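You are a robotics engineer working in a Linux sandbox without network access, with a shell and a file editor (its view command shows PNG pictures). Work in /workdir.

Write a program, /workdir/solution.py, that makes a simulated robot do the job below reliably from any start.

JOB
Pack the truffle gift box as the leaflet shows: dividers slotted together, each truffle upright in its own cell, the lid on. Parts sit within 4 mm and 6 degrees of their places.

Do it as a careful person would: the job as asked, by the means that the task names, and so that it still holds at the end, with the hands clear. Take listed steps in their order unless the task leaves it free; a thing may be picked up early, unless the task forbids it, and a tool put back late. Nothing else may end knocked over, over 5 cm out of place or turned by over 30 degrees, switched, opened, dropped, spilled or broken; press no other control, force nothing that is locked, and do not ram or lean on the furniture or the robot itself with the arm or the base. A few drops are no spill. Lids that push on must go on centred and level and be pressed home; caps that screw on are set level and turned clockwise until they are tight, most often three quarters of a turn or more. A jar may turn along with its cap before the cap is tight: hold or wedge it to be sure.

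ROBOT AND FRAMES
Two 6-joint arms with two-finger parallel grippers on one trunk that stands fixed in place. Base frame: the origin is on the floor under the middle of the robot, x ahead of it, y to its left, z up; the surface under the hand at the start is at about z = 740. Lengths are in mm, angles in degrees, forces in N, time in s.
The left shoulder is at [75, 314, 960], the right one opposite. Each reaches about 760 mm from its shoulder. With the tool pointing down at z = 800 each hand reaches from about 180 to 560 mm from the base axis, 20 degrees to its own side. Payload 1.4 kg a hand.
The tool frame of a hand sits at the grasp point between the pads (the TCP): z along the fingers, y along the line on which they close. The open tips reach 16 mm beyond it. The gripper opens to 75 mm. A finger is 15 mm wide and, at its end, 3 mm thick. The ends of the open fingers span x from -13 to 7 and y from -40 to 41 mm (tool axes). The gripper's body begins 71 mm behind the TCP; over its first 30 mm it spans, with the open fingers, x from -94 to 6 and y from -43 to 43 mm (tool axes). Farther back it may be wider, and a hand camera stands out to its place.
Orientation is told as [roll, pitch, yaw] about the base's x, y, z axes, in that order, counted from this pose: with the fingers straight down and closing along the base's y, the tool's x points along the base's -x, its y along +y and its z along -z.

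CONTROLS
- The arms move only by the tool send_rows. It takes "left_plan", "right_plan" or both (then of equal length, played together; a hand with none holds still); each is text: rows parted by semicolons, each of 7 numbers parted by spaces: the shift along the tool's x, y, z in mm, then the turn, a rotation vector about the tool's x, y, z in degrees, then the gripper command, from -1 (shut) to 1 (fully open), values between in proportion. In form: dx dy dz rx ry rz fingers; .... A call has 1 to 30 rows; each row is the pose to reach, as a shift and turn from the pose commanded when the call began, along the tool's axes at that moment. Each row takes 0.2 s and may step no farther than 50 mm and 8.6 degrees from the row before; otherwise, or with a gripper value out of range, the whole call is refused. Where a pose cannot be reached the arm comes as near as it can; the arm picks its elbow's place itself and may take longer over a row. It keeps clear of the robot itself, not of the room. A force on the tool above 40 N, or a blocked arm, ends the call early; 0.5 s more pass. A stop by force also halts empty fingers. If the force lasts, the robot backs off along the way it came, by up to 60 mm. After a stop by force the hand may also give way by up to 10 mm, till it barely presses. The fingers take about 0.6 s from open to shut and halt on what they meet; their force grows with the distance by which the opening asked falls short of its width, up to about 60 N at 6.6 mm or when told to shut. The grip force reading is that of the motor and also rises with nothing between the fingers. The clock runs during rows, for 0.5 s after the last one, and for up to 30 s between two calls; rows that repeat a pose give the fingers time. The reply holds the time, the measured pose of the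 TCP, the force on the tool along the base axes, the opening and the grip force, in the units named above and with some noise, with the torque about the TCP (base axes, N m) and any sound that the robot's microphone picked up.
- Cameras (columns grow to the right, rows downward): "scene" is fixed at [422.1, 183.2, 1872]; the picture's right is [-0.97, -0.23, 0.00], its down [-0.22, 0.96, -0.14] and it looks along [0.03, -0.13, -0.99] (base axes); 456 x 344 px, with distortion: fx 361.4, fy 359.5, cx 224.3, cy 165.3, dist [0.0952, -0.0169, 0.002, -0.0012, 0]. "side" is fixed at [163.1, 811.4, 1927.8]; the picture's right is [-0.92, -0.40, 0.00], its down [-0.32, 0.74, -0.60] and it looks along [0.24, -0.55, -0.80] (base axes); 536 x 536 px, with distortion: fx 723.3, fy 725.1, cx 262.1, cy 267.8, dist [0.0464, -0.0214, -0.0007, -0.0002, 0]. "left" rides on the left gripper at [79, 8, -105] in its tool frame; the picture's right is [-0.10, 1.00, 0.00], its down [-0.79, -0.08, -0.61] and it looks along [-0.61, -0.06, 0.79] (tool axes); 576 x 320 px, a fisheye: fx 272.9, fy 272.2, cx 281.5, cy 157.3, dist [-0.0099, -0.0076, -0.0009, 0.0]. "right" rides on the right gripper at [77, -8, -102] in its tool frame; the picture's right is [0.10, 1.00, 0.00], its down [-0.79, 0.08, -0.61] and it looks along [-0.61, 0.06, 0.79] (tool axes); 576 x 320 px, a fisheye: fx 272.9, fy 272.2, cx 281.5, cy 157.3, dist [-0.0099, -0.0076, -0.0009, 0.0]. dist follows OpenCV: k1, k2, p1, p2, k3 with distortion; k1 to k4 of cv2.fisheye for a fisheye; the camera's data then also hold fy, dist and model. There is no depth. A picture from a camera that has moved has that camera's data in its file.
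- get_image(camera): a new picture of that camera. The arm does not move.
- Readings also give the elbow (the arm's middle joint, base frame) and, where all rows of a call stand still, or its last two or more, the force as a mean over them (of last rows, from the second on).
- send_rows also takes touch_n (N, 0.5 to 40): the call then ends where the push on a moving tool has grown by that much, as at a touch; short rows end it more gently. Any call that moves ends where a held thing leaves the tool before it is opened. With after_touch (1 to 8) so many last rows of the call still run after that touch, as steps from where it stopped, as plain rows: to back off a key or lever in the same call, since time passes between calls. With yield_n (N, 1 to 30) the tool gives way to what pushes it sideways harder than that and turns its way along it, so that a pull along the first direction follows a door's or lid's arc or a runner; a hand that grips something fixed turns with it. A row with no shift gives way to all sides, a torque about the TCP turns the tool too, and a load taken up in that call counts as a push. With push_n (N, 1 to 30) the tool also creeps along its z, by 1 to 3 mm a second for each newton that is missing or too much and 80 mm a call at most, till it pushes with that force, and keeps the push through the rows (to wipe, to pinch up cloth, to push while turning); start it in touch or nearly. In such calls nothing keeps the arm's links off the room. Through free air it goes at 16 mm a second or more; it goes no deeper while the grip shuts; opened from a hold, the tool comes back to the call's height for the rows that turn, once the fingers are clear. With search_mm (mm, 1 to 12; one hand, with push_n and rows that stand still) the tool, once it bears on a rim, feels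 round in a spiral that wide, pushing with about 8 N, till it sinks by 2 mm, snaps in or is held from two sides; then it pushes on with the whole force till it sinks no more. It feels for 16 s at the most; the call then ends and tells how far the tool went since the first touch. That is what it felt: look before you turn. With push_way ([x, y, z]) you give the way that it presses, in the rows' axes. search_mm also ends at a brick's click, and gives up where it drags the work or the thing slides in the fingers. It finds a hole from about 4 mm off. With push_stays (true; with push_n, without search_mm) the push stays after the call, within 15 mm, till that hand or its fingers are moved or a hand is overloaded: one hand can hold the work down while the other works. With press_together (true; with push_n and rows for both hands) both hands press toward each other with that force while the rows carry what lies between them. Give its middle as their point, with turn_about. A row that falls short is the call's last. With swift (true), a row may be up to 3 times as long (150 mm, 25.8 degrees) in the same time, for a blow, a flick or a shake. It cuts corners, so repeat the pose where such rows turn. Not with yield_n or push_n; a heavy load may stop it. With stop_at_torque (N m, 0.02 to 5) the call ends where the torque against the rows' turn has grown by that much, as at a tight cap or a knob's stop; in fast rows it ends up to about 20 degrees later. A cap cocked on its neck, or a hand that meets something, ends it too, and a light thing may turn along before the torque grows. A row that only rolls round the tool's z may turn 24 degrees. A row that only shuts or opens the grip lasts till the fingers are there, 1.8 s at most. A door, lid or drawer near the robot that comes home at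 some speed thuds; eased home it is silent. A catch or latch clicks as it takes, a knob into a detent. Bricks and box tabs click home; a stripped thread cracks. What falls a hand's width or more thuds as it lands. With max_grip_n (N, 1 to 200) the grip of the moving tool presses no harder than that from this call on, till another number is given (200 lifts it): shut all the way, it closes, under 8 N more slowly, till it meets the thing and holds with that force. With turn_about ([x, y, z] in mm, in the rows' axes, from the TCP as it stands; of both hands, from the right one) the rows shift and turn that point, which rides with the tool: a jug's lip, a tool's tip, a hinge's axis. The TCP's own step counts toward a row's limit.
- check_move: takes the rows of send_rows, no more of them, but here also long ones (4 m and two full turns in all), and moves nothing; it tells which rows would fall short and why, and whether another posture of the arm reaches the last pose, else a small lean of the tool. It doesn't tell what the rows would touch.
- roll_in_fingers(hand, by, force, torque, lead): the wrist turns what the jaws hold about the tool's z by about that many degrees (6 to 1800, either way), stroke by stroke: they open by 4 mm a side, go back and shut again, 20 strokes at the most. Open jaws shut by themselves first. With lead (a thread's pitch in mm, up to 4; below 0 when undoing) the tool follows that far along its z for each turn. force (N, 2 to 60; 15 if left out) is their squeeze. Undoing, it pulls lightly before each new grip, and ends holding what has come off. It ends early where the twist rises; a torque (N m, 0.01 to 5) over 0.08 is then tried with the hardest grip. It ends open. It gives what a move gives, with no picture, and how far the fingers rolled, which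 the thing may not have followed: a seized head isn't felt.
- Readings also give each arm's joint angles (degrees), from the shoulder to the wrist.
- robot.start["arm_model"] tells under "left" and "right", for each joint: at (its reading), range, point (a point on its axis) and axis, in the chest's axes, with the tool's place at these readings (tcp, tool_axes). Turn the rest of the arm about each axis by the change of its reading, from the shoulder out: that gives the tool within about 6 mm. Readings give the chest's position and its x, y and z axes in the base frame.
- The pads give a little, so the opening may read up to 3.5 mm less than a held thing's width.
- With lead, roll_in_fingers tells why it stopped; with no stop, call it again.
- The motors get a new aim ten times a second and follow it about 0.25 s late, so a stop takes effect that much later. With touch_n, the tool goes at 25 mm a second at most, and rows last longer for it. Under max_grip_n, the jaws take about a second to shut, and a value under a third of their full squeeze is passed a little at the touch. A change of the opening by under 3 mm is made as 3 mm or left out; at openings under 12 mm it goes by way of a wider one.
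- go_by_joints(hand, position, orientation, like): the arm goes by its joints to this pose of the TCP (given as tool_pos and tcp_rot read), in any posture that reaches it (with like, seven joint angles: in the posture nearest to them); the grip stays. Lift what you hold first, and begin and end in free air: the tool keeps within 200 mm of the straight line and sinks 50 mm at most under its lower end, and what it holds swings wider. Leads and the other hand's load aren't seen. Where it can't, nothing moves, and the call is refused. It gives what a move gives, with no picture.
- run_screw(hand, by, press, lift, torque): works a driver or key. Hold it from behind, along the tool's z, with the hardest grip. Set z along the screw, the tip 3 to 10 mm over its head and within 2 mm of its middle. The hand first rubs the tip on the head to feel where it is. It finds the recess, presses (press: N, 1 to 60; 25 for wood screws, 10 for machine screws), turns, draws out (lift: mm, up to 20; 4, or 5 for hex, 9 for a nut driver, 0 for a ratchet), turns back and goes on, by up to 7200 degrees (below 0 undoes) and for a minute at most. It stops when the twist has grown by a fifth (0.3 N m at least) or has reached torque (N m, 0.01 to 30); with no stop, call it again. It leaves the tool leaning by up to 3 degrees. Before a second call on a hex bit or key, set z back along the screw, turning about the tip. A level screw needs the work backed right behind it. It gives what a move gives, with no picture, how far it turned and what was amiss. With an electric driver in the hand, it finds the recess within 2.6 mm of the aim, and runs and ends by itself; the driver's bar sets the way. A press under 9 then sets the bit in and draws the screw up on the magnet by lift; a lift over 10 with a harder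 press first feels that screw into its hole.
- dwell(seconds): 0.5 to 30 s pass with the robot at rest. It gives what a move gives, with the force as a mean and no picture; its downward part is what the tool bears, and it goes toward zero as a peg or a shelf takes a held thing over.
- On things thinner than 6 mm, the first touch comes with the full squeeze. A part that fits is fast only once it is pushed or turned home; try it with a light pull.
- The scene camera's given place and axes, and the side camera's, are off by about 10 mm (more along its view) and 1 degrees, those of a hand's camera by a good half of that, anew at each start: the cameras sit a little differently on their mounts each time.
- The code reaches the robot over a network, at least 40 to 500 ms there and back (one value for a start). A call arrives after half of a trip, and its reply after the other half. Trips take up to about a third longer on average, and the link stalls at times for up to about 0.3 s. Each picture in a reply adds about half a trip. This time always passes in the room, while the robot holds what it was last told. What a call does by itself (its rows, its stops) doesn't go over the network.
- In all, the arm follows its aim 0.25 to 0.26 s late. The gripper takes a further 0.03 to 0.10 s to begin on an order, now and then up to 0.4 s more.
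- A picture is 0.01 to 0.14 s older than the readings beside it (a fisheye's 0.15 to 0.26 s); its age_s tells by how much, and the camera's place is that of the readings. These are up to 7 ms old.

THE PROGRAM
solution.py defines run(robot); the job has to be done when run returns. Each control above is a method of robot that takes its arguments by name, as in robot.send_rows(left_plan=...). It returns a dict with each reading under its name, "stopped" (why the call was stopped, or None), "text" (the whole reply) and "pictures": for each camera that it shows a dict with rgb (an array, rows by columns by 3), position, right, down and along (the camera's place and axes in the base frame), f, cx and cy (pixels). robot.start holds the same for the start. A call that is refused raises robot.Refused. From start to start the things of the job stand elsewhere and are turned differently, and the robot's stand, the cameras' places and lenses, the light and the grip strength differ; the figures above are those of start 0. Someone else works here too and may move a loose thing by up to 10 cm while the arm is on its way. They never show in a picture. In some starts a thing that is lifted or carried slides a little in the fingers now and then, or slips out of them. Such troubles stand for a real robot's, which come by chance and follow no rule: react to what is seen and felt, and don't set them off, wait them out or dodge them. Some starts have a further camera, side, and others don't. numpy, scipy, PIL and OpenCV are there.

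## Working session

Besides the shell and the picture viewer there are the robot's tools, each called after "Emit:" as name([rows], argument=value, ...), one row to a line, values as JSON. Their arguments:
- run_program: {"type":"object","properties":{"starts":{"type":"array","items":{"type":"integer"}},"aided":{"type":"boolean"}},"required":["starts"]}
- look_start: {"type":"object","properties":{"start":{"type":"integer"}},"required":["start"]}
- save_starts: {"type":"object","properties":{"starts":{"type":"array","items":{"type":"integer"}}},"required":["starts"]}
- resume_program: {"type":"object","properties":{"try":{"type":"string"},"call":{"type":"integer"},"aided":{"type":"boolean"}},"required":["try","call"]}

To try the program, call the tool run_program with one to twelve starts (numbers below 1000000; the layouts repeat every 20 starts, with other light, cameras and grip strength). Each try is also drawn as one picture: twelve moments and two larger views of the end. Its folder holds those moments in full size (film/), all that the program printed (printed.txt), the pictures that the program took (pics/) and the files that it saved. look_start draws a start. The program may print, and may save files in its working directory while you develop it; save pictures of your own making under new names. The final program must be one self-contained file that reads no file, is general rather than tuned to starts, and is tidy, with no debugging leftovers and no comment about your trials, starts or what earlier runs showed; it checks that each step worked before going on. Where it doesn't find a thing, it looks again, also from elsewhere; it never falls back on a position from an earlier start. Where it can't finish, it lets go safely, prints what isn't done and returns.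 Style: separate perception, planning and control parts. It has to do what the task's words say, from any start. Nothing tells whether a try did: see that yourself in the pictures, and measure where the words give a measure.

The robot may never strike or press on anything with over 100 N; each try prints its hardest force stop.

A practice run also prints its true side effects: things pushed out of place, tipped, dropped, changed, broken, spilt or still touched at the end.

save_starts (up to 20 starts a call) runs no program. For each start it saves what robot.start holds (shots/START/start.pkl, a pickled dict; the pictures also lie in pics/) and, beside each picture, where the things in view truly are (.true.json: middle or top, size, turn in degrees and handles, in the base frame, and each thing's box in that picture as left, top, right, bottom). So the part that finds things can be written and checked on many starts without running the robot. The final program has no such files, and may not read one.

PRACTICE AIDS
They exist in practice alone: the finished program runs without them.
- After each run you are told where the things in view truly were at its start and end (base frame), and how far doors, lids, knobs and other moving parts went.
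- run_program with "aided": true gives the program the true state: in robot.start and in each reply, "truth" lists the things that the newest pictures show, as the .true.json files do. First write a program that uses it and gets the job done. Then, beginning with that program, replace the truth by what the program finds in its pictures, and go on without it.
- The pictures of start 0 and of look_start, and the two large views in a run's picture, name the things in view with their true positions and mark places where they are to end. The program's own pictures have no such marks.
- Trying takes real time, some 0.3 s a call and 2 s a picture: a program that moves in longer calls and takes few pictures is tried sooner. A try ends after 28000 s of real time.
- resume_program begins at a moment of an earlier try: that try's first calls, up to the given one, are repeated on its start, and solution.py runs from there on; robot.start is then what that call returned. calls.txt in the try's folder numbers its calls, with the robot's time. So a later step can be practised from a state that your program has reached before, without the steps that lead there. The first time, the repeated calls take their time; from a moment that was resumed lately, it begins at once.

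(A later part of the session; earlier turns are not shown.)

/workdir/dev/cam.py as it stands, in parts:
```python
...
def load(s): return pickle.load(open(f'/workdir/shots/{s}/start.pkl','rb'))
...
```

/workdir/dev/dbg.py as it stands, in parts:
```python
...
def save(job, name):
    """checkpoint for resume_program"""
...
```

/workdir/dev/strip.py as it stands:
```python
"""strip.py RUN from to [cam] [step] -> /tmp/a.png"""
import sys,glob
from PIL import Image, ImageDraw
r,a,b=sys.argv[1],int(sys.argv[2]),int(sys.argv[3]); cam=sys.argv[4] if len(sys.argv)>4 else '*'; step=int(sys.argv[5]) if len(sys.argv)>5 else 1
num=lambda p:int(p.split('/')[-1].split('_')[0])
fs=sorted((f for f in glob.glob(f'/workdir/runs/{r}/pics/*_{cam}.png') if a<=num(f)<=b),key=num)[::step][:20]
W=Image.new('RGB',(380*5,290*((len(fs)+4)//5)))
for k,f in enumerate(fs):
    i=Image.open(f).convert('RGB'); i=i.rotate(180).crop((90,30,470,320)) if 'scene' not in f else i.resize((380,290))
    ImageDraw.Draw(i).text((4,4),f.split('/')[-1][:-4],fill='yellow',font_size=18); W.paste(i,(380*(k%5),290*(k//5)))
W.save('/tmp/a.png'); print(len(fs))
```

Emit:
run_program(starts=[6020,6033,6035], aided=true)

```text
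start 6020: the program ran to its end; ended at 908 s after 642 calls; force stops 0; side effects: none; picture: runs/062_start6020/film.png
truly, at the start (base frame, mm): gift box middle [569.0, -40.0, 759.0], turned -92.0 degrees; long divider middle [658.0, 350.0, 759.0], turned -90.0 degrees; long divider middle [698.0, 350.0, 759.0], turned -90.0 degrees; short divider middle [448.0, -275.0, 759.0], turned -90.0 degrees; short divider middle [483.0, -275.0, 759.0], turned -90.0 degrees; short divider middle [518.0, -275.0, 759.0], turned -90.0 degrees; carob truffle middle [468.0, 437.0, 763.0], turned -90.0 degrees; carob truffle middle [468.0, 379.0, 763.0], turned -90.0 degrees; carob truffle middle [468.0, 321.0, 763.0], turned -90.0 degrees; carob truffle middle [468.0, 263.0, 763.0], turned -90.0 degrees; coconut truffle middle [528.0, 437.0, 763.0], turned -90.0 degrees; coconut truffle middle [528.0, 379.0, 763.0], turned -90.0 degrees; coconut truffle middle [528.0, 321.0, 763.0], turned -90.0 degrees; coconut truffle middle [528.0, 263.0, 763.0], turned -90.0 degrees; raspberry truffle middle [588.0, 437.0, 763.0], turned -90.0 degrees; raspberry truffle middle [588.0, 379.0, 763.0], turned -90.0 degrees
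truly, at the end (base frame, mm): gift box middle [386.0, 14.0, 759.0], turned -89.0 degrees; long divider middle [407.0, 14.0, 756.0], turned -89.0 degrees; long divider middle [365.0, 14.0, 756.0], turned -89.0 degrees; short divider middle [386.0, 14.0, 756.0], turned 179.0 degrees; short divider middle [387.0, -28.0, 756.0], turned -179.0 degrees; short divider middle [385.0, 57.0, 756.0], turned -179.0 degrees; carob truffle middle [344.0, 76.0, 760.0], turned -115.0 degrees; carob truffle middle [345.0, -49.0, 760.0], turned -105.0 degrees; carob truffle middle [428.0, 78.0, 760.0], turned -93.0 degrees; carob truffle middle [428.0, -48.0, 760.0], turned -82.0 degrees; coconut truffle middle [344.0, 35.0, 760.0], turned -111.0 degrees; coconut truffle middle [428.0, -6.0, 760.0], turned -104.0 degrees; coconut truffle middle [386.0, 77.0, 760.0], turned 177.0 degrees; coconut truffle middle [388.0, -48.0, 760.0], turned -171.0 degrees; raspberry truffle middle [344.0, -7.0, 760.0], turned -107.0 degrees; raspberry truffle middle [427.0, 36.0, 760.0], turned -101.0 degrees
Trouble (place a long divider): the box has moved

start 6033: the program ran to its end; ended at 1019 s after 608 calls; force stops 0; side effects: none; picture: runs/062_start6033/film.png
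truly, at the start (base frame, mm): gift box middle [558.0, 17.0, 759.0], turned -55.0 degrees; long divider middle [658.0, 350.0, 759.0], turned -90.0 degrees; long divider middle [698.0, 350.0, 759.0], turned -90.0 degrees; short divider middle [448.0, -275.0, 759.0], turned -90.0 degrees; short divider middle [483.0, -275.0, 759.0], turned -90.0 degrees; short divider middle [518.0, -275.0, 759.0], turned -90.0 degrees; carob truffle middle [468.0, 437.0, 763.0], turned -90.0 degrees; carob truffle middle [468.0, 379.0, 763.0], turned -90.0 degrees; carob truffle middle [468.0, 321.0, 763.0], turned -90.0 degrees; carob truffle middle [468.0, 263.0, 763.0], turned -90.0 degrees; coconut truffle middle [528.0, 437.0, 763.0], turned -90.0 degrees; coconut truffle middle [528.0, 379.0, 763.0], turned -90.0 degrees; coconut truffle middle [528.0, 321.0, 763.0], turned -90.0 degrees; coconut truffle middle [528.0, 263.0, 763.0], turned -90.0 degrees; raspberry truffle middle [588.0, 437.0, 763.0], turned -90.0 degrees; raspberry truffle middle [588.0, 379.0, 763.0], turned -90.0 degrees
truly, at the end (base frame, mm): gift box middle [410.0, 21.0, 759.0], turned -89.0 degrees; long divider middle [432.0, 22.0, 756.0], turned -89.0 degrees; long divider middle [389.0, 20.0, 756.0], turned -89.0 degrees; short divider middle [411.0, 21.0, 756.0], turned -177.0 degrees; short divider middle [411.0, -21.0, 756.0], turned -176.0 degrees; short divider middle [410.0, 63.0, 756.0], turned -177.0 degrees; carob truffle middle [369.0, 83.0, 760.0], turned -119.0 degrees; carob truffle middle [370.0, -42.0, 760.0], turned -107.0 degrees; carob truffle middle [451.0, 85.0, 760.0], turned -96.0 degrees; carob truffle middle [454.0, -42.0, 760.0], turned -80.0 degrees; coconut truffle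 middle [370.0, 40.0, 760.0], turned -106.0 degrees; coconut truffle middle [451.0, 0.0, 760.0], turned -104.0 degrees; coconut truffle middle [410.0, 84.0, 760.0], turned 175.0 degrees; coconut truffle middle [412.0, -44.0, 760.0], turned -173.0 degrees; raspberry truffle middle [370.0, -1.0, 760.0], turned -109.0 degrees; raspberry truffle middle [452.0, 43.0, 760.0], turned -102.0 degrees

start 6035: the program ran to its end; ended at 883 s after 603 calls; force stops 0; side effects: coconut truffle broken; picture: runs/062_start6035/film.png
truly, at the start (base frame, mm): gift box middle [576.0, 33.0, 759.0], turned -86.0 degrees; long divider middle [658.0, 350.0, 759.0], turned -90.0 degrees; long divider middle [698.0, 350.0, 759.0], turned -90.0 degrees; short divider middle [448.0, -275.0, 759.0], turned -90.0 degrees; short divider middle [483.0, -275.0, 759.0], turned -90.0 degrees; short divider middle [518.0, -275.0, 759.0], turned -90.0 degrees; carob truffle middle [468.0, 437.0, 763.0], turned -90.0 degrees; carob truffle middle [468.0, 379.0, 763.0], turned -90.0 degrees; carob truffle middle [468.0, 321.0, 763.0], turned -90.0 degrees; carob truffle middle [468.0, 263.0, 763.0], turned -90.0 degrees; coconut truffle middle [528.0, 437.0, 763.0], turned -90.0 degrees; coconut truffle middle [528.0, 379.0, 763.0], turned -90.0 degrees; coconut truffle middle [528.0, 321.0, 763.0], turned -90.0 degrees; coconut truffle middle [528.0, 263.0, 763.0], turned -90.0 degrees; raspberry truffle middle [588.0, 437.0, 763.0], turned -90.0 degrees; raspberry truffle middle [588.0, 379.0, 763.0], turned -90.0 degrees
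truly, at the end (base frame, mm): gift box middle [407.0, 17.0, 759.0], turned -87.0 degrees; long divider middle [428.0, 18.0, 756.0], turned -87.0 degrees; long divider middle [387.0, 16.0, 756.0], turned -87.0 degrees; short divider middle [407.0, 17.0, 756.0], turned -179.0 degrees; short divider middle [410.0, -26.0, 756.0], turned -177.0 degrees; short divider middle [405.0, 59.0, 756.0], turned -176.0 degrees; carob truffle middle [362.0, 77.0, 760.0], turned -116.0 degrees; carob truffle middle [369.0, -48.0, 760.0], turned -105.0 degrees; carob truffle middle [444.0, 83.0, 760.0], turned -93.0 degrees; carob truffle middle [451.0, -45.0, 760.0], turned -78.0 degrees; coconut truffle middle [364.0, 34.0, 760.0], turned -107.0 degrees; coconut truffle middle [450.0, -1.0, 760.0], turned -102.0 degrees; coconut truffle middle [403.0, 79.0, 760.0], turned 178.0 degrees; coconut truffle middle [411.0, -47.0, 760.0], turned -171.0 degrees; raspberry truffle middle [367.0, -6.0, 760.0], turned -106.0 degrees; raspberry truffle middle [447.0, 40.0, 760.0], turned -100.0 degrees
```

```bash
cd /workdir; ls runs | tail -4; grep -n -E "step|TROUBLE|inspect|through|centred|placed" runs/062_start6035/notes.txt | grep -v checkpoint | cut -c1-220
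```

```text
061_start6039
062_start6020
062_start6033
062_start6035
2:   0    0 step wake the right arm
9:   8    9 step wake the left arm
16:  16   17 step find the box, the lid and the trays
18:  17   23 step calibrate the left arm
42:  36   53 step calibrate the right arm
54:  43   65 step place a long divider
715: 101  213 step place a long divider
763: 139  294 step place a short divider
882: 184  407 step place a short divider
929: 221  499 step place a short divider
975: 257  594 step place a carob truffle
1011: 281  641 placed [-1.85 -0.95] 1.20 [(408, 16, 759, -87, 0)] [(451, -46, 760, -79, 0)]
1013: 281  641 step place a carob truffle
1051: 305  686 placed [-1.34  0.85] 1.20 [(408, 16, 759, -87, 0)] [(446, 82, 760, -94, 0)]
1053: 305  686 step place a carob truffle
1091: 329  736 placed [0.17 0.48] 1.20 [(408, 16, 759, -87, 0)] [(370, -48, 760, -105, 0)]
1093: 329  736 step place a carob truffle
1127: 351  785 placed [ 2.24 -0.26] 1.20 [(408, 16, 759, -87, 0)] [(366, 77, 760, -116, 0)]
1129: 351  785 step place a coconut truffle
1164: 373  828 placed [1.07 2.26] 1.20 [(408, 16, 759, -87, 0)] [(411, -47, 760, -171, 0)]
1166: 373  828 step place a coconut truffle
1198: 393  867 placed [-0.11 -1.06] 1.20 [(408, 16, 759, -87, 0)] [(405, 79, 760, 178, 0)]
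1200: 393  867 step place a coconut truffle
1234: 415  910 placed [0.32 0.75] 1.20 [(408, 16, 759, -87, 0)] [(451, -2, 760, -102, 0)]
1236: 415  910 step place a coconut truffle
1271: 437  950 placed [-1.07 -0.62] 1.20 [(408, 16, 759, -87, 0)] [(364, 35, 760, -107, 0)]
1273: 437  950 step place a raspberry truffle
1312: 461  992 placed [-0.53 -0.03] 1.20 [(408, 16, 759, -87, 0)] [(464, 380, 763, -92, 0)]
1314: 461  992 step place a raspberry truffle
1341: 478 1029 placed [-0.52  0.39] 1.20 [(408, 16, 759, -87, 0)] [(464, 380, 763, -92, 0)]
1343: 478 1029 step place a raspberry truffle
1370: 495 1063 placed [-1.36 -0.  ] 1.20 [(408, 16, 759, -87, 0)] [(448, 39, 760, -100, 0)]
1372: 495 1063 step place a raspberry truffle
1400: 513 1097 placed [0.35 0.25] 1.20 [(408, 16, 759, -87, 0)] [(368, -6, 760, -106, 0)]
1402: 513 1097 step push the left tray back
1413: 520 1112 step push the right tray back
1415: 520 1112 step check the truffles
1444: 524 1120 inspect +1.0,-2.1 -1.3,-1.4 -0.6,+0.3 +0.4,+2.6 +1.1,-0.4 -0.1,-0.9 -0.6,+0.2 +1.0,-0.9 -0.3,-0.3 -0.4,+0.2 -0.1,-1.4 -0.3,+0.2
1462: 537 1144 centred [0.02 0.12] [(363, 77, 760, -116, 0)]
1491: 541 1152 inspect +1.1,-2.3 -1.2,-1.3 -0.7,+0.1 +0.2,-0.2 +1.1,-0.5 -0.2,-0.9 -0.5,+0.2 +1.0,-1.0 -0.3,-0.3 -0.3,+0.2 -0.1,-1.4 -0.2,+0.3
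1493: 541 1152 step match the arms
1501: 546 1162 step put the lid on
1573: 595 1260 step check the truffles under the lid
1591: 600 1271 through +0.3,-2.2 -1.8,-1.4 -0.4,+0.2 -0.3,+0.2 +0.9,-0.6 -0.5,-1.0 -1.2,+0.4 +0.4,-1.0 -0.7,-0.3 -1.1,+0.6 -1.0,-1.3 -0.8,+0.5
```

```bash
cd /workdir && awk '/step place a coconut/{f=1} /step place a raspberry/{f=0} f' runs/062_start6035/notes.txt | grep -E "move|step|reach|steer" | cut -c1-200
```

```text
 351  785 step place a coconut truffle
 352  787 move left [388.2  266.45 806.46] [-2.21 -0.42  0.52  0.36  0.19  0.37] [ 4.1 -0.3 -2.2] 45.70 None
 354  790 move left [392.03 264.26 777.05] [ 0.8   0.46  1.17  0.13 -0.3  -0.01] [-0.4  0.2  1.6] 45.70 None
 355  791 reach [ 0.95  0.92  1.98  0.17 -0.39  0.12]
 356  793 move left [391.84 263.46 775.2 ] [ 0.71  0.06 -0.67 -0.06 -0.13 -0.07] [-2.2  0.8  1.8] 45.70 None
 357  794 reach [ 1.01 -0.15 -0.7   0.   -0.08 -0.07]
 358  798 move left [391.85 262.57 774.75] [ 0.35 -0.87 -0.53 -0.12 -0.05 -0.17] [-2.   0.7 -0.2] 27.50 None
 359  800 move left [390.63 263.45 833.43] [-0.85  0.03 -1.83 -0.31 -0.02 -0.04] [ 3.4  0.4 -0.5] 25.30 None
 360  805 move left [410.69 -46.57 821.15] [ 0.02  0.24  1.   -0.34 -0.35  0.23] [-4.4  3.7  1.1] 23.80 None
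 362  809 move left [408.9  -46.16 792.29] [-0.39  0.7   2.45 -0.28  0.29  0.21] [-0.1 -0.5  1.4] 23.80 None
 363  811 move left [408.01 -45.95 789.55] [-1.29  0.9  -0.35  0.12  0.29 -0.09] [-2.9  3.1  0.8] 23.80 None
 364  812 steer [-0.84 -1.14 -0.44 -0.41  0.29 -0.1 ]
 365  815 move left [409.61 -46.65 779.  ] [-0.22  0.52  0.94 -0.07  0.19 -0.09] [-0.5 -0.3  2.7] 23.80 None
 366  816 steer [ 0.66 -0.28  1.46  0.01 -0.2  -0.18]
 367  818 move left [409.72 -46.74 777.53] [-0.37 -0.26  0.83  0.03 -0.02 -0.3 ] [-1.5  0.4  1.6] 23.80 None
 368  819 steer [ 0.26  0.19 -0.21  0.19  0.08 -0.14]
 369  822 move left [409.62 -46.64 777.6 ] [-0.47 -0.16  0.83  0.03  0.07 -0.33] [1.  0.9 1.8] 30.80 None
 370  824 move left [409.72 -46.75 786.5 ] [-0.37 -0.26 -3.27  0.03  0.07 -0.23] [-0.2 -1.1 -2.1] 30.80 None
 371  826 move left [410.11 -46.54 787.59] [ 0.03 -0.06 -2.17 -0.07 -0.02 -0.3 ] [ 3.5 -3.5 -1.5] 24.80 None
 372  827 move left [409.32 -46.35 817.98] [-0.77  0.14 -3.77 -0.17 -0.11 -0.26] [-0.8  0.3 -1.8] 24.80 None
 373  828 step place a coconut truffle
 374  832 move left [393.89 318.35 807.99] [ 1.76 -2.57  2.08  0.1   0.09 -0.33] [-1.6 -0.3 -0.8] 45.70 None
 376  835 move left [393.72 322.2  777.43] [ 1.17 -0.67  1.54 -0.11  0.23 -0.1 ] [-0.2  0.2  1.6] 45.70 None
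 377  836 reach [ 1.6  -0.55  2.11 -0.06  0.2  -0.12]
 378  837 move left [390.51 322.1  775.28] [-1.45 -0.56 -0.62  0.03  0.21 -0.1 ] [ 2.9  0.8 -1.3] 45.70 None
 379  838 reach [-1.83  0.03 -0.61  0.13  0.35  0.14]
 380  842 move left [391.9  323.09 776.03] [ 0.67  0.72  0.79 -0.07 -0.1   0.02] [ 0.2 -0.6  0. ] 25.80 None
 381  845 move left [390.6  322.99 834.04] [-0.63  0.62 -1.21 -0.08  0.    0.12] [ 2.2 -0.7 -2.2] 25.80 None
 382  850 move left [405.49  81.57 820.23] [ 2.84  1.47 -0.06  0.14 -0.55  0.57] [-3.6  1.8  0.6] 25.80 None
 384  854 move left [402.98  82.28 793.01] [ 0.51  1.42  0.78 -0.03 -0.3   0.22] [-0.9  0.7  2. ] 25.80 None
 385  855 move left [402.6   81.38 792.8 ] [ 0.11  0.52  0.58 -0.13 -0.12  0.15] [-3.6  1.5  0.4] 25.80 None
 386  856 steer [-0.53  0.25  0.27  0.03 -0.09  0.15]
 387  859 move left [401.74  79.79 780.99] [-0.61 -0.79  1.08 -0.06  0.   -0.11] [0.4 0.3 2.6] 25.80 None
 388  860 steer [ 0.78 -0.45  0.87  0.01 -0.04  0.04]
 389  862 move left [402.03  79.99 780.96] [-0.31 -0.59  1.08 -0.06 -0.09 -0.27] [-2.6  0.4  0.9] 30.90 None
 390  863 move left [402.03  80.   790.08] [-0.31 -0.59 -2.82  0.04  0.1  -0.35] [ 0.6  0.1 -2.1] 30.90 None
 391  864 move left [401.34  79.8  789.9 ] [-1.01 -0.79 -3.02  0.14  0.19 -0.49] [ 1.9 -1.8 -1.6] 25.20 None
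 392  866 move left [401.26  78.8  821.8 ] [-1.11 -1.79 -3.12  0.14  0.19 -0.49] [ 1.4 -0.6 -1.8] 25.20 None
 393  867 step place a coconut truffle
 394  870 move left [394.3  378.11 808.1 ] [ 0.62 -1.7   2.23 -0.31  0.14 -0.29] [-3.5 -0.5  0.3] 46.10 None
 396  874 move left [393.37 379.98 776.85] [-0.35 -0.27  1.   -0.38  0.   -0.16] [-0.3 -0.6  2.4] 46.10 None
 397  875 reach [ 0.41 -1.04  0.84 -0.41  0.06 -0.41]
 398  879 move left [393.66 380.69 775.81] [ 0.12  0.57 -0.3   0.2  -0.03 -0.04] [-0.4 -0.1  2.1] 27.50 None
 399  881 move left [392.26 380.19 834.41] [-1.28  0.07 -1.7   0.09  0.05 -0.07] [ 0.  -0.1 -2.4] 27.50 None
 400  885 move left [445.67  -6.57 820.79] [ 0.64  0.2  -0.91 -0.06 -0.01 -0.09] [-4.7  3.6  0. ] 27.50 None
 402  888 move left [446.47  -6.27 792.74] [-0.2  -0.22  1.06  0.37 -0.04 -0.15] [ 0.  -0.1  2.2] 27.50 None
 403  890 steer [ 1.11 -0.51  1.69 -0.01  0.38 -0.31]
 404  892 move left [446.15  -3.46 788.05] [-0.85  1.56 -2.83  0.46  0.11  0.18] [ 3.  -3.2 -1.3] 27.50 None
 405  893 steer [-1.44 -0.74 -4.14 -0.22  0.44  0.21]
 406  895 move left [448.33  -4.66 790.44] [ 0.53  1.72 -4.42  0.32  0.26  0.4 ] [ 0.5 -0.8 -0.8] 27.50 None
 407  897 move left [447.85  -5.87 783.62] [ 1.27  0.75 -0.4  -0.12  0.02  0.38] [-1.1  0.3  1. ] 27.50 None
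 408  898 steer [ 0.25  1.67  4.11  0.32 -0.46  0.16]
 409  900 move left [446.16  -5.37 778.46] [ 1.26  1.1  -1.35 -0.17  0.08  0.46] [-2.5  1.9  1.1] 27.50 None
 410  901 steer [-0.87  0.38 -1.   -0.15 -0.04  0.18]
 411  904 move left [445.86  -5.57 777.81] [ 0.96  0.9  -1.85  0.02 -0.02  0.23] [-0.5  0.2  1.1] 31.50 None
 412  907 move left [445.36  -5.17 786.91] [ 0.46  1.3  -5.75  0.02  0.08  0.23] [ 1.2 -1.  -0.7] 31.50 None
 413  908 move left [446.44  -5.27 789.2 ] [ 1.56  1.2  -3.45  0.02  0.18  0.23] [-1.2  1.1 -1.6] 24.50 None
 414  909 move left [446.94  -5.77 820.11] [ 2.06  0.7  -4.55  0.11  0.28  0.16] [ 3.  -2.5 -1.6] 24.50 None
 415  910 step place a coconut truffle
 416  913 move left [391.85 438.13 805.53] [-2.97 -0.56 -0.37  0.13 -0.03  0.67] [-3.9 -2.   1.2] 46.60 None
 418  915 move left [395.03 439.02 776.51] [-0.97  1.01  0.6   0.29  0.01  0.24] [ 0.9 -0.2  1.7] 46.60 None
 419  917 reach [ 0.02  1.6   1.34  0.37 -0.11  0.38]
 420  918 move left [395.65 437.84 776.13] [-0.3   0.01  0.23  0.14 -0.08  0.21] [-0.4 -0.7  2.2] 46.60 None
 421  919 reach [ 0.14  0.74  0.47  0.08 -0.18  0.18]
 422  924 move left [396.45 437.64 775.43] [ 0.65 -0.2  -0.38  0.05 -0.26 -0.33] [1.8 1.2 2.2] 28.10 None
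 423  925 move left [396.26 436.75 834.35] [ 0.45 -1.1  -1.48 -0.02 -0.07 -0.33] [-0.2  1.3 -2. ] 28.10 None
 424  930 move left [358.58  30.58 822.06] [-1.65  0.33  0.78 -0.64 -0.21 -0.57] [-3.4  2.3 -0.2] 25.80 None
 426  934 move left [359.    30.78 792.2 ] [-1.33  0.01  1.26 -0.28  0.32 -0.4 ] [ 0.5 -0.6  1.7] 25.80 None
 427  935 move left [359.21  30.68 792.32] [-1.13 -0.09  1.36 -0.18  0.12 -0.16] [-1.2  1.3  2. ] 25.80 None
 428  936 steer [-0.45 -0.2   1.5  -0.34 -0.1  -0.08]
 429  938 move left [359.32  31.08 790.77] [-0.68  0.79  0.41  0.07  0.39  0.03] [-1.6  2.6  0.4] 25.80 None
 430  939 steer [-1.17  0.21 -0.27 -0.28  0.13  0.13]
 431  942 move left [359.35  29.58 779.47] [-0.53  0.46  0.93  0.11  0.08  0.03] [-1.2  0.2  1.8] 25.80 None
 432  943 steer [0.98 0.16 0.59 0.28 0.18 0.15]
 433  945 move left [359.25  29.77 779.39] [-0.63  0.66  0.83  0.3   0.08 -0.  ] [-0.6  0.8  1.1] 30.90 None
 434  946 move left [359.46  28.87 789.6 ] [-0.43 -0.24 -1.97  0.3  -0.02 -0.1 ] [ 1.9 -1.5 -1.4] 30.90 None
 435  948 move left [359.85  29.28 789.49] [-0.03  0.16 -2.07  0.2  -0.02 -0.04] [-0.5 -0.1 -1.2] 25.20 None
 436  949 move left [359.76  28.47 820.99] [-0.13 -0.64 -2.57  0.3   0.08 -0.1 ] [ 1.7 -1.3 -1.8] 25.20 None
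```

```bash
cd /workdir && cat > dev/t43.py <<'E'
import pickle,sys,numpy as np
for r in sys.argv[1:]:
    L=pickle.load(open(f'runs/{r}/log.pkl','rb'))
    line=[];last=None
    print(r)
    for e in L:
        lk=e.get('look')
        held=lk and lk['held'] and lk['held'][0][0]=='TRUFFLE'
        if held:
            rd=e['read']; v=(rd[e['cam']+'_gripper_width'],rd[e['cam']+'_grip_force'])
            line.append('%d:%.1f/%.1f'%(e['n'],*v))
        elif line: print('  ',' '.join(line)); line=[]
E
python dev/t43.py 062_start6035 062_start6033 062_start6020
```

```text
062_start6035
   266:27.4/3.1 269:27.4/3.0 271:27.4/3.4 273:27.4/3.6 275:27.4/3.2
   291:26.2/7.2 294:26.2/6.4 296:26.2/6.7 298:26.2/6.4 300:26.2/6.5
   315:26.4/6.5 318:26.4/6.6 320:26.4/6.0 322:26.4/6.3 324:26.4/6.5
   337:27.9/2.9 340:27.9/2.6 342:27.9/3.2 344:27.9/3.0 346:27.9/2.9
   361:23.8/8.2 364:23.8/7.1 366:23.8/7.8 368:23.8/7.2
   383:25.8/5.8 386:25.8/4.8 388:25.8/5.4
   401:27.5/2.2 403:27.5/2.5 405:27.5/2.1 408:27.5/1.9 410:27.5/2.6
   425:25.8/6.6 428:25.8/6.9 430:25.8/7.3 432:25.8/6.9
   449:27.7/3.4 452:27.7/3.8 454:27.7/3.8 456:27.7/3.4
   469:27.5/4.4 471:27.5/4.6 473:27.5/4.9
   486:27.0/3.8 488:27.0/4.0 490:27.0/3.9
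   503:27.5/2.6 506:27.5/2.7 508:27.5/3.0
062_start6033
   274:26.4/7.0 277:26.4/7.7 279:26.4/7.3 281:26.4/7.2 283:26.4/6.7 285:26.4/7.0
   300:26.7/5.5 303:26.7/5.6 305:26.7/5.9 307:26.7/5.1 309:26.7/5.2
   322:26.7/5.4 325:26.7/5.3 327:26.7/5.6 329:26.7/5.6
   342:28.1/2.4 344:28.1/2.8 346:28.1/2.4 348:28.1/2.6 350:28.1/2.3
   365:27.7/3.7 368:27.7/4.0 370:27.7/2.9 372:27.7/3.4 374:27.7/3.5
   389:27.7/5.0 392:27.7/4.4 394:27.7/4.4 396:27.7/4.2
   411:26.7/5.0 414:26.7/5.3 416:26.7/5.7 419:26.7/5.9 421:26.7/5.0 423:26.7/5.0
   438:27.7/4.1 441:27.7/3.8 443:27.7/3.9 445:27.7/3.5
   460:28.1/3.0 462:28.1/3.3 464:28.1/3.0
   477:27.7/3.5 480:27.7/3.7 482:27.7/3.4 484:27.7/2.9 486:27.7/3.5
   500:27.4/3.2 502:27.4/3.2 504:27.4/3.1 506:27.4/3.0 508:27.4/2.3
   522:28.1/2.3 525:28.1/3.1 527:28.1/2.6
062_start6020
   298:27.6/3.4 300:27.6/2.9 303:27.6/3.0 305:27.6/2.8 307:27.6/3.2
   320:27.8/3.0 323:27.8/2.8 325:27.8/2.2 327:27.8/1.9 329:27.8/2.5
   342:27.4/2.8 345:27.4/2.9 347:27.4/2.6 349:27.4/2.9 351:27.4/3.0
   364:27.8/3.4 367:27.8/2.5 369:27.8/3.0 371:27.8/3.1 373:27.8/3.6
   388:27.8/3.7 391:27.8/3.0 393:27.8/3.8 395:27.8/3.3 397:27.8/3.3
   414:28.3/2.4 415:28.3/2.4 417:28.3/2.2 419:28.3/2.6
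   434:26.0/7.1 437:26.0/6.9 439:26.0/6.6 441:26.0/7.2
   456:27.8/3.1 459:27.8/3.5 461:27.8/3.2 463:27.8/3.2
   478:27.6/4.6 480:27.6/4.2 482:27.6/3.9
   499:27.6/5.4 501:27.6/5.1 503:27.6/5.6
   516:26.7/6.7 519:26.7/6.8 521:26.7/6.4 523:26.7/6.6 525:26.7/6.8
   540:27.4/4.0 543:27.4/4.1 545:27.4/3.9 547:27.4/3.8 549:27.4/4.5
```

```bash
cd /workdir && grep -E "in_hand" runs/062_start6035/notes.txt | cut -c1-120 | head -14; cat > dev/t44.py <<'E'
import pickle,sys,glob,numpy as np
rows=[]
for f in sorted(glob.glob('runs/*/log.pkl')):
    try: L=pickle.load(open(f,'rb'))
    except Exception as e: continue
    cur=[]
    for e in L:
        lk=e.get('look')
        held=lk and lk.get('held') and lk['held'][0][0]=='TRUFFLE'
        if held:
            rd=e['read']; cur.append((rd[e['cam']+'_gripper_width'],rd[e['cam']+'_grip_force'],e['n']))
        elif cur:
            c=np.array(cur); c=c[c[:,0]>16]
            if len(c): rows.append((c[:,0].min(),np.median(c[:,1]),c[:,1].max(),f.split('/')[1],int(c[0,2])))
            cur=[]
rows.sort()
print(len(rows))
for r in rows[:25]: print('%.1f %.1f %.1f %s %d'%r)
w=np.array([r[0] for r in rows]); f=np.array([r[1] for r in rows])
print(np.histogram(w,np.arange(22,30.1,.5)))
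print(np.histogram(f,np.arange(0,12,1)))
for r in sorted(rows,key=lambda r:-r[1])[:12]: print('%.1f %.1f %.1f %s %d'%r)
E
python dev/t44.py
```

```text
 266  615 in_hand 0.86 [ 2.07 -0.23 -0.36  0.    0.    0.  ]
 291  663 in_hand 0.67 [ 1.33  0.14 -0.99 -0.    0.   -0.  ]
 315  709 in_hand 0.71 [ 0.37 -0.28 -0.43  0.    0.    0.  ]
 337  755 in_hand 0.76 [ 0.69  0.13  1.34 -0.    0.   -0.  ]
 361  806 in_hand 0.47 [ 2.73 -0.02 -0.2   0.    0.    0.  ]
 383  852 in_hand 0.72 [ 0.24  0.14 -2.46 -0.   -0.   -0.  ]
 401  886 in_hand 1.00 [ 1.33 -0.02 -0.43 -0.    0.    0.  ]
 425  931 in_hand 0.91 [ 0.77 -0.03 -0.14  0.   -0.   -0.  ]
 449  973 in_hand 0.61 [ 2.29 -0.03  0.11  0.    0.    0.  ]
 469 1012 in_hand 0.67 [ 1.82  0.03  0.61 -0.    0.    0.  ]
 486 1048 in_hand 1.00 [ 1.55 -0.05 -0.02 -0.    0.   -0.  ]
 503 1081 in_hand 0.89 [-0.02 -0.06  0.4   0.    0.    0.  ]
 562 1194 in_hand 0.82 [ 2.15 -0.6   4.33  0.51  0.51  0.34]
 567 1202 in_hand 0.75 [-1.43 -0.31 -0.46  0.04 -0.06 -0.35]Traceback (most recent call last):
  File "/workdir/dev/t44.py", line 8, in <module>
    lk=e.get('look')
       ^^^^^
AttributeError: 'tuple' object has no attribute 'get'
```

```bash
cd /workdir && python dev/strip.py 062_start6035 353 373 left
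```

```text
8
```

View /tmp/a.png

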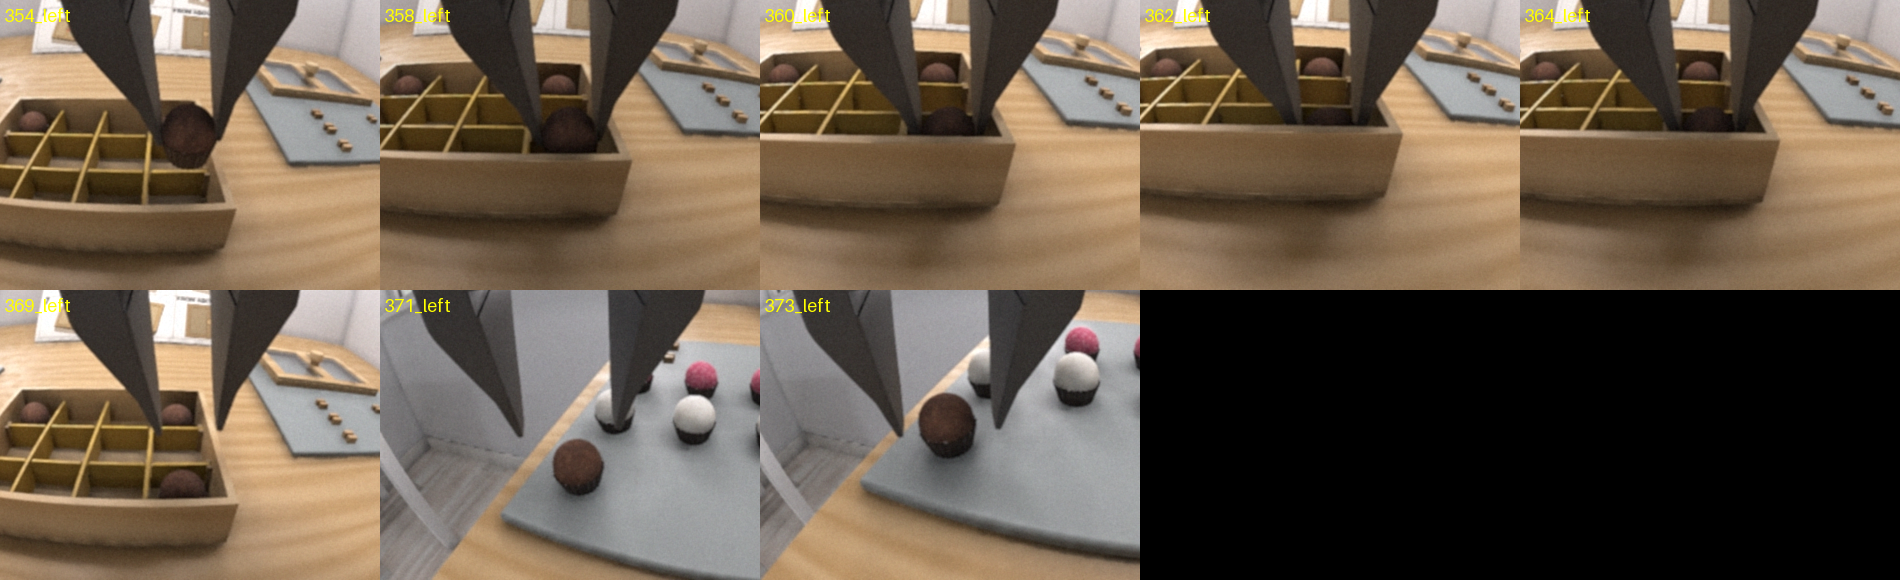

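```bash
cd /workdir && sed -i "s/        lk=e.get('look')/        if not isinstance(e,dict): break\n        lk=e.get('look')/" dev/t44.py && python dev/t44.py; ls runs/062_start6035/fit_3{57,61,83}* runs/062_start6035/fit_401*; python - <<'E'
import glob
from PIL import Image
fs=[sorted(glob.glob('/workdir/runs/062_start6035/fit_%d_*'%n))[-1] for n in (357,361,383,401)]
W=Image.new('RGB',(1800,500))
for k,f in enumerate(fs): W.paste(Image.open(f).crop((360,120,810,620)),(450*k,0))
W.save('/tmp/a.png')
E
```

```text
337
23.8 7.5 8.2 062_start6035 361
24.8 6.2 6.2 023_start13 384
25.5 7.2 7.4 053_start4000 263
25.7 5.8 6.6 043_start3005 275
25.8 5.4 5.8 062_start6035 383
25.8 6.8 7.2 043_start3109 394
25.8 6.9 7.3 062_start6035 425
25.9 6.2 6.5 053_start4015 265
25.9 6.8 6.9 039_start3110 368
26.0 5.3 5.5 043_start1009 399
26.0 5.4 6.0 053_start4016 244
26.0 5.8 6.5 053_start4011 244
26.0 7.0 7.2 062_start6020 434
26.0 8.3 8.7 053_start4000 304
26.1 5.2 5.4 043_start3005 249
26.1 6.1 6.2 043_start3109 505
26.1 8.2 8.5 053_start4015 313
26.2 5.6 5.7 053_start4013 268
26.2 6.0 6.1 039_start3109 488
26.2 6.2 6.6 053_start4000 432
26.2 6.5 7.1 053_start4013 248
26.2 6.5 7.2 062_start6035 291
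26.2 6.9 7.1 053_start4013 288
26.2 7.1 7.6 053_start4013 371
26.2 7.4 7.7 039_start1009 281
(array([  0,   0,   0,   1,   0,   1,   0,   7,  42,  35,  51, 158,  42,
         0,   0,   0]), array([22. , 22.5, 23. , 23.5, 24. , 24.5, 25. , 25.5, 26. , 26.5, 27. ,
       27.5, 28. , 28.5, 29. , 29.5, 30. ]))
(array([  0,   0,  65, 102,  64,  24,  25,  36,  20,   1,   0]), array([ 0,  1,  2,  3,  4,  5,  6,  7,  8,  9, 10, 11]))
26.2 9.1 9.2 043_start1004 360
26.3 8.7 9.3 039_start3004 303
26.5 8.7 9.0 043_start1004 317
26.4 8.6 8.7 039_start3000 467
26.4 8.6 8.7 043_start3001 477
26.4 8.4 8.4 039_start3109 471
26.4 8.4 9.0 043_start1009 499
26.5 8.4 8.6 043_start3003 452
26.5 8.4 8.6 053_start4016 447
26.6 8.4 8.5 039_start3000 484
26.4 8.4 8.7 043_start1009 474
26.0 8.3 8.7 053_start4000 304
runs/062_start6035/fit_357_143_locate.jpg
runs/062_start6035/fit_357_144_fit.jpg
runs/062_start6035/fit_361_145_locate.jpg
runs/062_start6035/fit_361_146_in_hand.jpg
runs/062_start6035/fit_383_158_locate.jpg
runs/062_start6035/fit_383_159_in_hand.jpg
runs/062_start6035/fit_401_168_locate.jpg
runs/062_start6035/fit_401_169_in_hand.jpg
```

View /tmp/a.png

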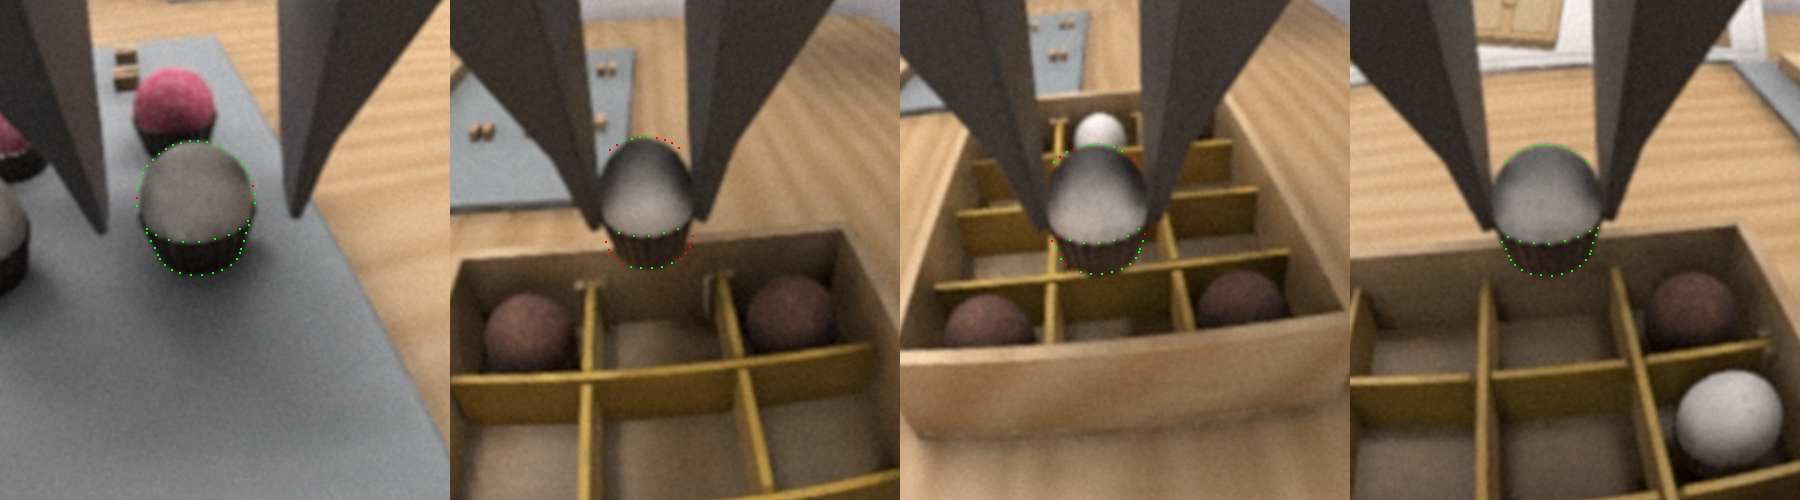

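```bash
cd /workdir && cat > solution.py <<'E'
import numpy as np
def run(robot):
    def call(rows, op, **kw):
        g = np.clip(2*op/74.8-1, -1, 1)
        r = robot.send_rows(left_plan='; '.join('0 0 %g 0 0 0 %.4f' % (z, g) for z in rows), **kw)
        return r['left_gripper_width'], r['left_grip_force'], r['stopped']
    def trial(name, first, limit, then):
        out = [call([0]*7, first, max_grip_n=limit)]
        op, lim = then(*out[0][:2])
        for rows in ([-4,-8,-8], [0,0,0], [2,4,4], [-2,-4,-4], [0,0,0], [4,8,8]):
            out.append(call(rows, op, max_grip_n=lim))
        call([0]*4, 44)
        print(name, ' '.join('%.1f/%.1f%s' % (w, f, '!' if s else '') for w, f, s in out))
    for k in range(5):
        trial('shut2      ', 0, 2, lambda w, f: (0, 2))
    for k in range(5):
        trial('shut3      ', 0, 3, lambda w, f: (0, 3))
    for k in range(5):
        trial('shut3 fix  ', 0, 3, lambda w, f: (w - 0.5, 3))
    for k in range(5):
        trial('ask27 max4 ', 27, 4, lambda w, f: (27, 4))
    for k in range(5):
        trial('shut4      ', 0, 4, lambda w, f: (0, 4))
E
sed -n 355,360p runs/062_start6035/calls.txt
```

```text
355 514.1 s get_image
356 515.7 s send_rows
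357 515.9 s get_image
358 519.8 s send_rows
359 521.7 s send_rows
360 525.5 s send_rows
```

Emit:
resume_program(try="062_start6035", call=357)

```text
start 6035: the program ran to its end; ended at 835 s after 200 calls; force stops 0; side effects: coconut truffle broken; picture: runs/063_start6035/film.png
truly, at the start (base frame, mm): gift box middle [576.0, 33.0, 759.0], turned -86.0 degrees; long divider middle [658.0, 350.0, 759.0], turned -90.0 degrees; long divider middle [698.0, 350.0, 759.0], turned -90.0 degrees; short divider middle [448.0, -275.0, 759.0], turned -90.0 degrees; short divider middle [483.0, -275.0, 759.0], turned -90.0 degrees; short divider middle [518.0, -275.0, 759.0], turned -90.0 degrees; carob truffle middle [468.0, 437.0, 763.0], turned -90.0 degrees; carob truffle middle [468.0, 379.0, 763.0], turned -90.0 degrees; carob truffle middle [468.0, 321.0, 763.0], turned -90.0 degrees; carob truffle middle [468.0, 263.0, 763.0], turned -90.0 degrees; coconut truffle middle [528.0, 437.0, 763.0], turned -90.0 degrees; coconut truffle middle [528.0, 379.0, 763.0], turned -90.0 degrees; coconut truffle middle [528.0, 321.0, 763.0], turned -90.0 degrees; coconut truffle middle [528.0, 263.0, 763.0], turned -90.0 degrees; raspberry truffle middle [588.0, 437.0, 763.0], turned -90.0 degrees; raspberry truffle middle [588.0, 379.0, 763.0], turned -90.0 degrees
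truly, at the end (base frame, mm): gift box middle [408.0, 16.0, 759.0], turned -87.0 degrees; long divider middle [429.0, 17.0, 756.0], turned -87.0 degrees; long divider middle [387.0, 15.0, 756.0], turned -88.0 degrees; short divider middle [408.0, 16.0, 756.0], turned -177.0 degrees; short divider middle [410.0, -26.0, 756.0], turned -177.0 degrees; short divider middle [406.0, 58.0, 756.0], turned -175.0 degrees; carob truffle middle [366.0, 77.0, 760.0], turned -116.0 degrees; carob truffle middle [370.0, -48.0, 760.0], turned -105.0 degrees; carob truffle middle [446.0, 82.0, 760.0], turned -94.0 degrees; carob truffle middle [451.0, -46.0, 760.0], turned -79.0 degrees; coconut truffle middle [406.0, 440.0, 763.0], turned -92.0 degrees; coconut truffle middle [404.0, 382.0, 763.0], turned -92.0 degrees; coconut truffle middle [402.0, 324.0, 763.0], turned -92.0 degrees; coconut truffle middle [376.0, 266.0, 763.0], turned -94.0 degrees; raspberry truffle middle [466.0, 438.0, 763.0], turned -92.0 degrees; raspberry truffle middle [464.0, 380.0, 763.0], turned -92.0 degrees
shut2       27.5/4.8 27.5/4.7 27.5/3.0 27.5/4.4 27.5/4.5 27.5/3.8 27.5/4.2
shut2       24.3/6.3 24.3/6.1 24.3/6.0 24.3/5.6 24.3/6.3 24.3/5.7 24.3/6.1
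shut2       25.7/1.6 25.7/2.0 25.7/1.7 25.7/1.5 25.7/1.6 25.7/1.5 25.7/1.4
shut2       25.8/1.2 25.8/1.2 25.8/1.4 25.8/1.4 25.8/1.3 25.8/1.2 25.8/1.2
shut2       25.2/2.0 25.2/2.3 25.2/2.3 25.2/2.3 25.2/3.0 25.2/2.5 25.2/2.6
shut3       23.5/7.1 23.5/7.3 23.5/6.9 23.5/7.6 23.5/7.1 23.5/6.9 23.5/6.8
shut3       23.5/6.6 23.5/5.8 23.5/5.9 23.5/5.8 23.5/6.0 23.5/5.9 23.5/5.8
shut3       23.0/3.3 23.1/3.6 23.1/3.8 23.1/3.5 23.1/3.5 23.1/4.1 23.1/3.5
shut3       22.6/3.3 22.6/2.9 22.6/2.9 22.6/3.1 22.6/3.0 22.6/3.7 22.4/2.3
shut3       0.0/19.2 0.0/18.9 0.0/19.2 0.0/19.7 0.0/19.4 0.0/19.5 0.0/19.0
shut3 fix   0.0/38.6 0.0/38.8 0.0/38.2 0.0/39.4 0.0/38.9 0.0/38.6 0.0/38.7
shut3 fix   0.0/28.9 0.0/28.9 0.0/28.9 0.0/28.9 0.0/28.7 0.0/28.8 0.0/28.7
shut3 fix   0.0/0.1 0.0/0.0 0.0/0.1 0.0/0.2 0.0/0.0 0.0/0.1 0.0/0.0
shut3 fix   0.0/4.2 0.0/3.9 0.0/4.0 0.0/4.3 0.0/4.4 0.0/3.8 0.0/4.5
shut3 fix   0.0/3.7 0.0/3.6 0.0/4.1 0.0/3.1 0.0/4.0 0.0/3.7 0.0/3.9
ask27 max4  25.3/0.0 25.3/0.1 25.3/0.1 25.3/0.1 25.3/0.1 25.3/0.0 25.3/0.1
ask27 max4  25.3/0.1 25.3/0.1 25.3/0.0 25.3/0.1 25.3/0.1 25.3/0.0 25.3/0.1
ask27 max4  26.4/0.0 26.4/0.0 26.4/0.0 26.4/0.1 26.4/0.0 26.4/0.0 26.4/0.0
ask27 max4  25.3/0.1 25.3/0.0 25.3/0.1 25.3/0.0 25.3/0.1 25.3/0.1 25.3/0.0
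ask27 max4  25.3/0.0 25.3/0.0 25.3/0.1 25.3/0.0 25.3/0.1 25.3/0.0 25.3/0.0
shut4       0.0/26.7 0.0/27.2 0.0/27.3 0.0/27.5 0.0/27.6 0.0/26.8 0.0/27.0
shut4       0.0/9.1 0.0/9.1 0.0/8.3 0.0/8.7 0.0/9.2 0.0/8.8 0.0/8.9
shut4       0.0/0.1 0.0/0.0 0.0/0.0 0.0/0.0 0.0/0.1 0.0/0.2 0.0/0.1
shut4       0.0/27.1 0.0/26.9 0.0/27.0 0.0/27.3 0.0/26.5 0.0/26.6 0.0/26.9
shut4       0.0/24.4 0.0/24.5 0.0/24.6 0.0/23.7 0.0/24.1 0.0/24.9 0.0/24.6
```

```bash
cd /workdir && cat > solution.py <<'E'
import numpy as np
def run(robot):
    def call(rows, op, **kw):
        g = np.clip(2*op/74.8-1, -1, 1)
        r = robot.send_rows(left_plan='; '.join('0 0 %g 0 0 0 %.4f' % (z, g) for z in rows), **kw)
        return r['left_gripper_width'], r['left_grip_force'], r['stopped']
    def test(op, limit, wide):
        call([0]*3, wide)
        out = [call([0]*5, op, max_grip_n=limit)] + [call([0]*3, op) for _ in range(2)]
        return '>'.join('%.1f/%.1f%s' % (w, f, '!' if s else '') for w, f, s in out)
    for op in (29.5, 29, 28.5, 28, 27.5, 27):
        for limit in (4, 200):
            print(op, limit, '  '.join(test(op, limit, wide) for wide in (46, 46, 42, 35, 32)))
E
```

```text
(no output)
```

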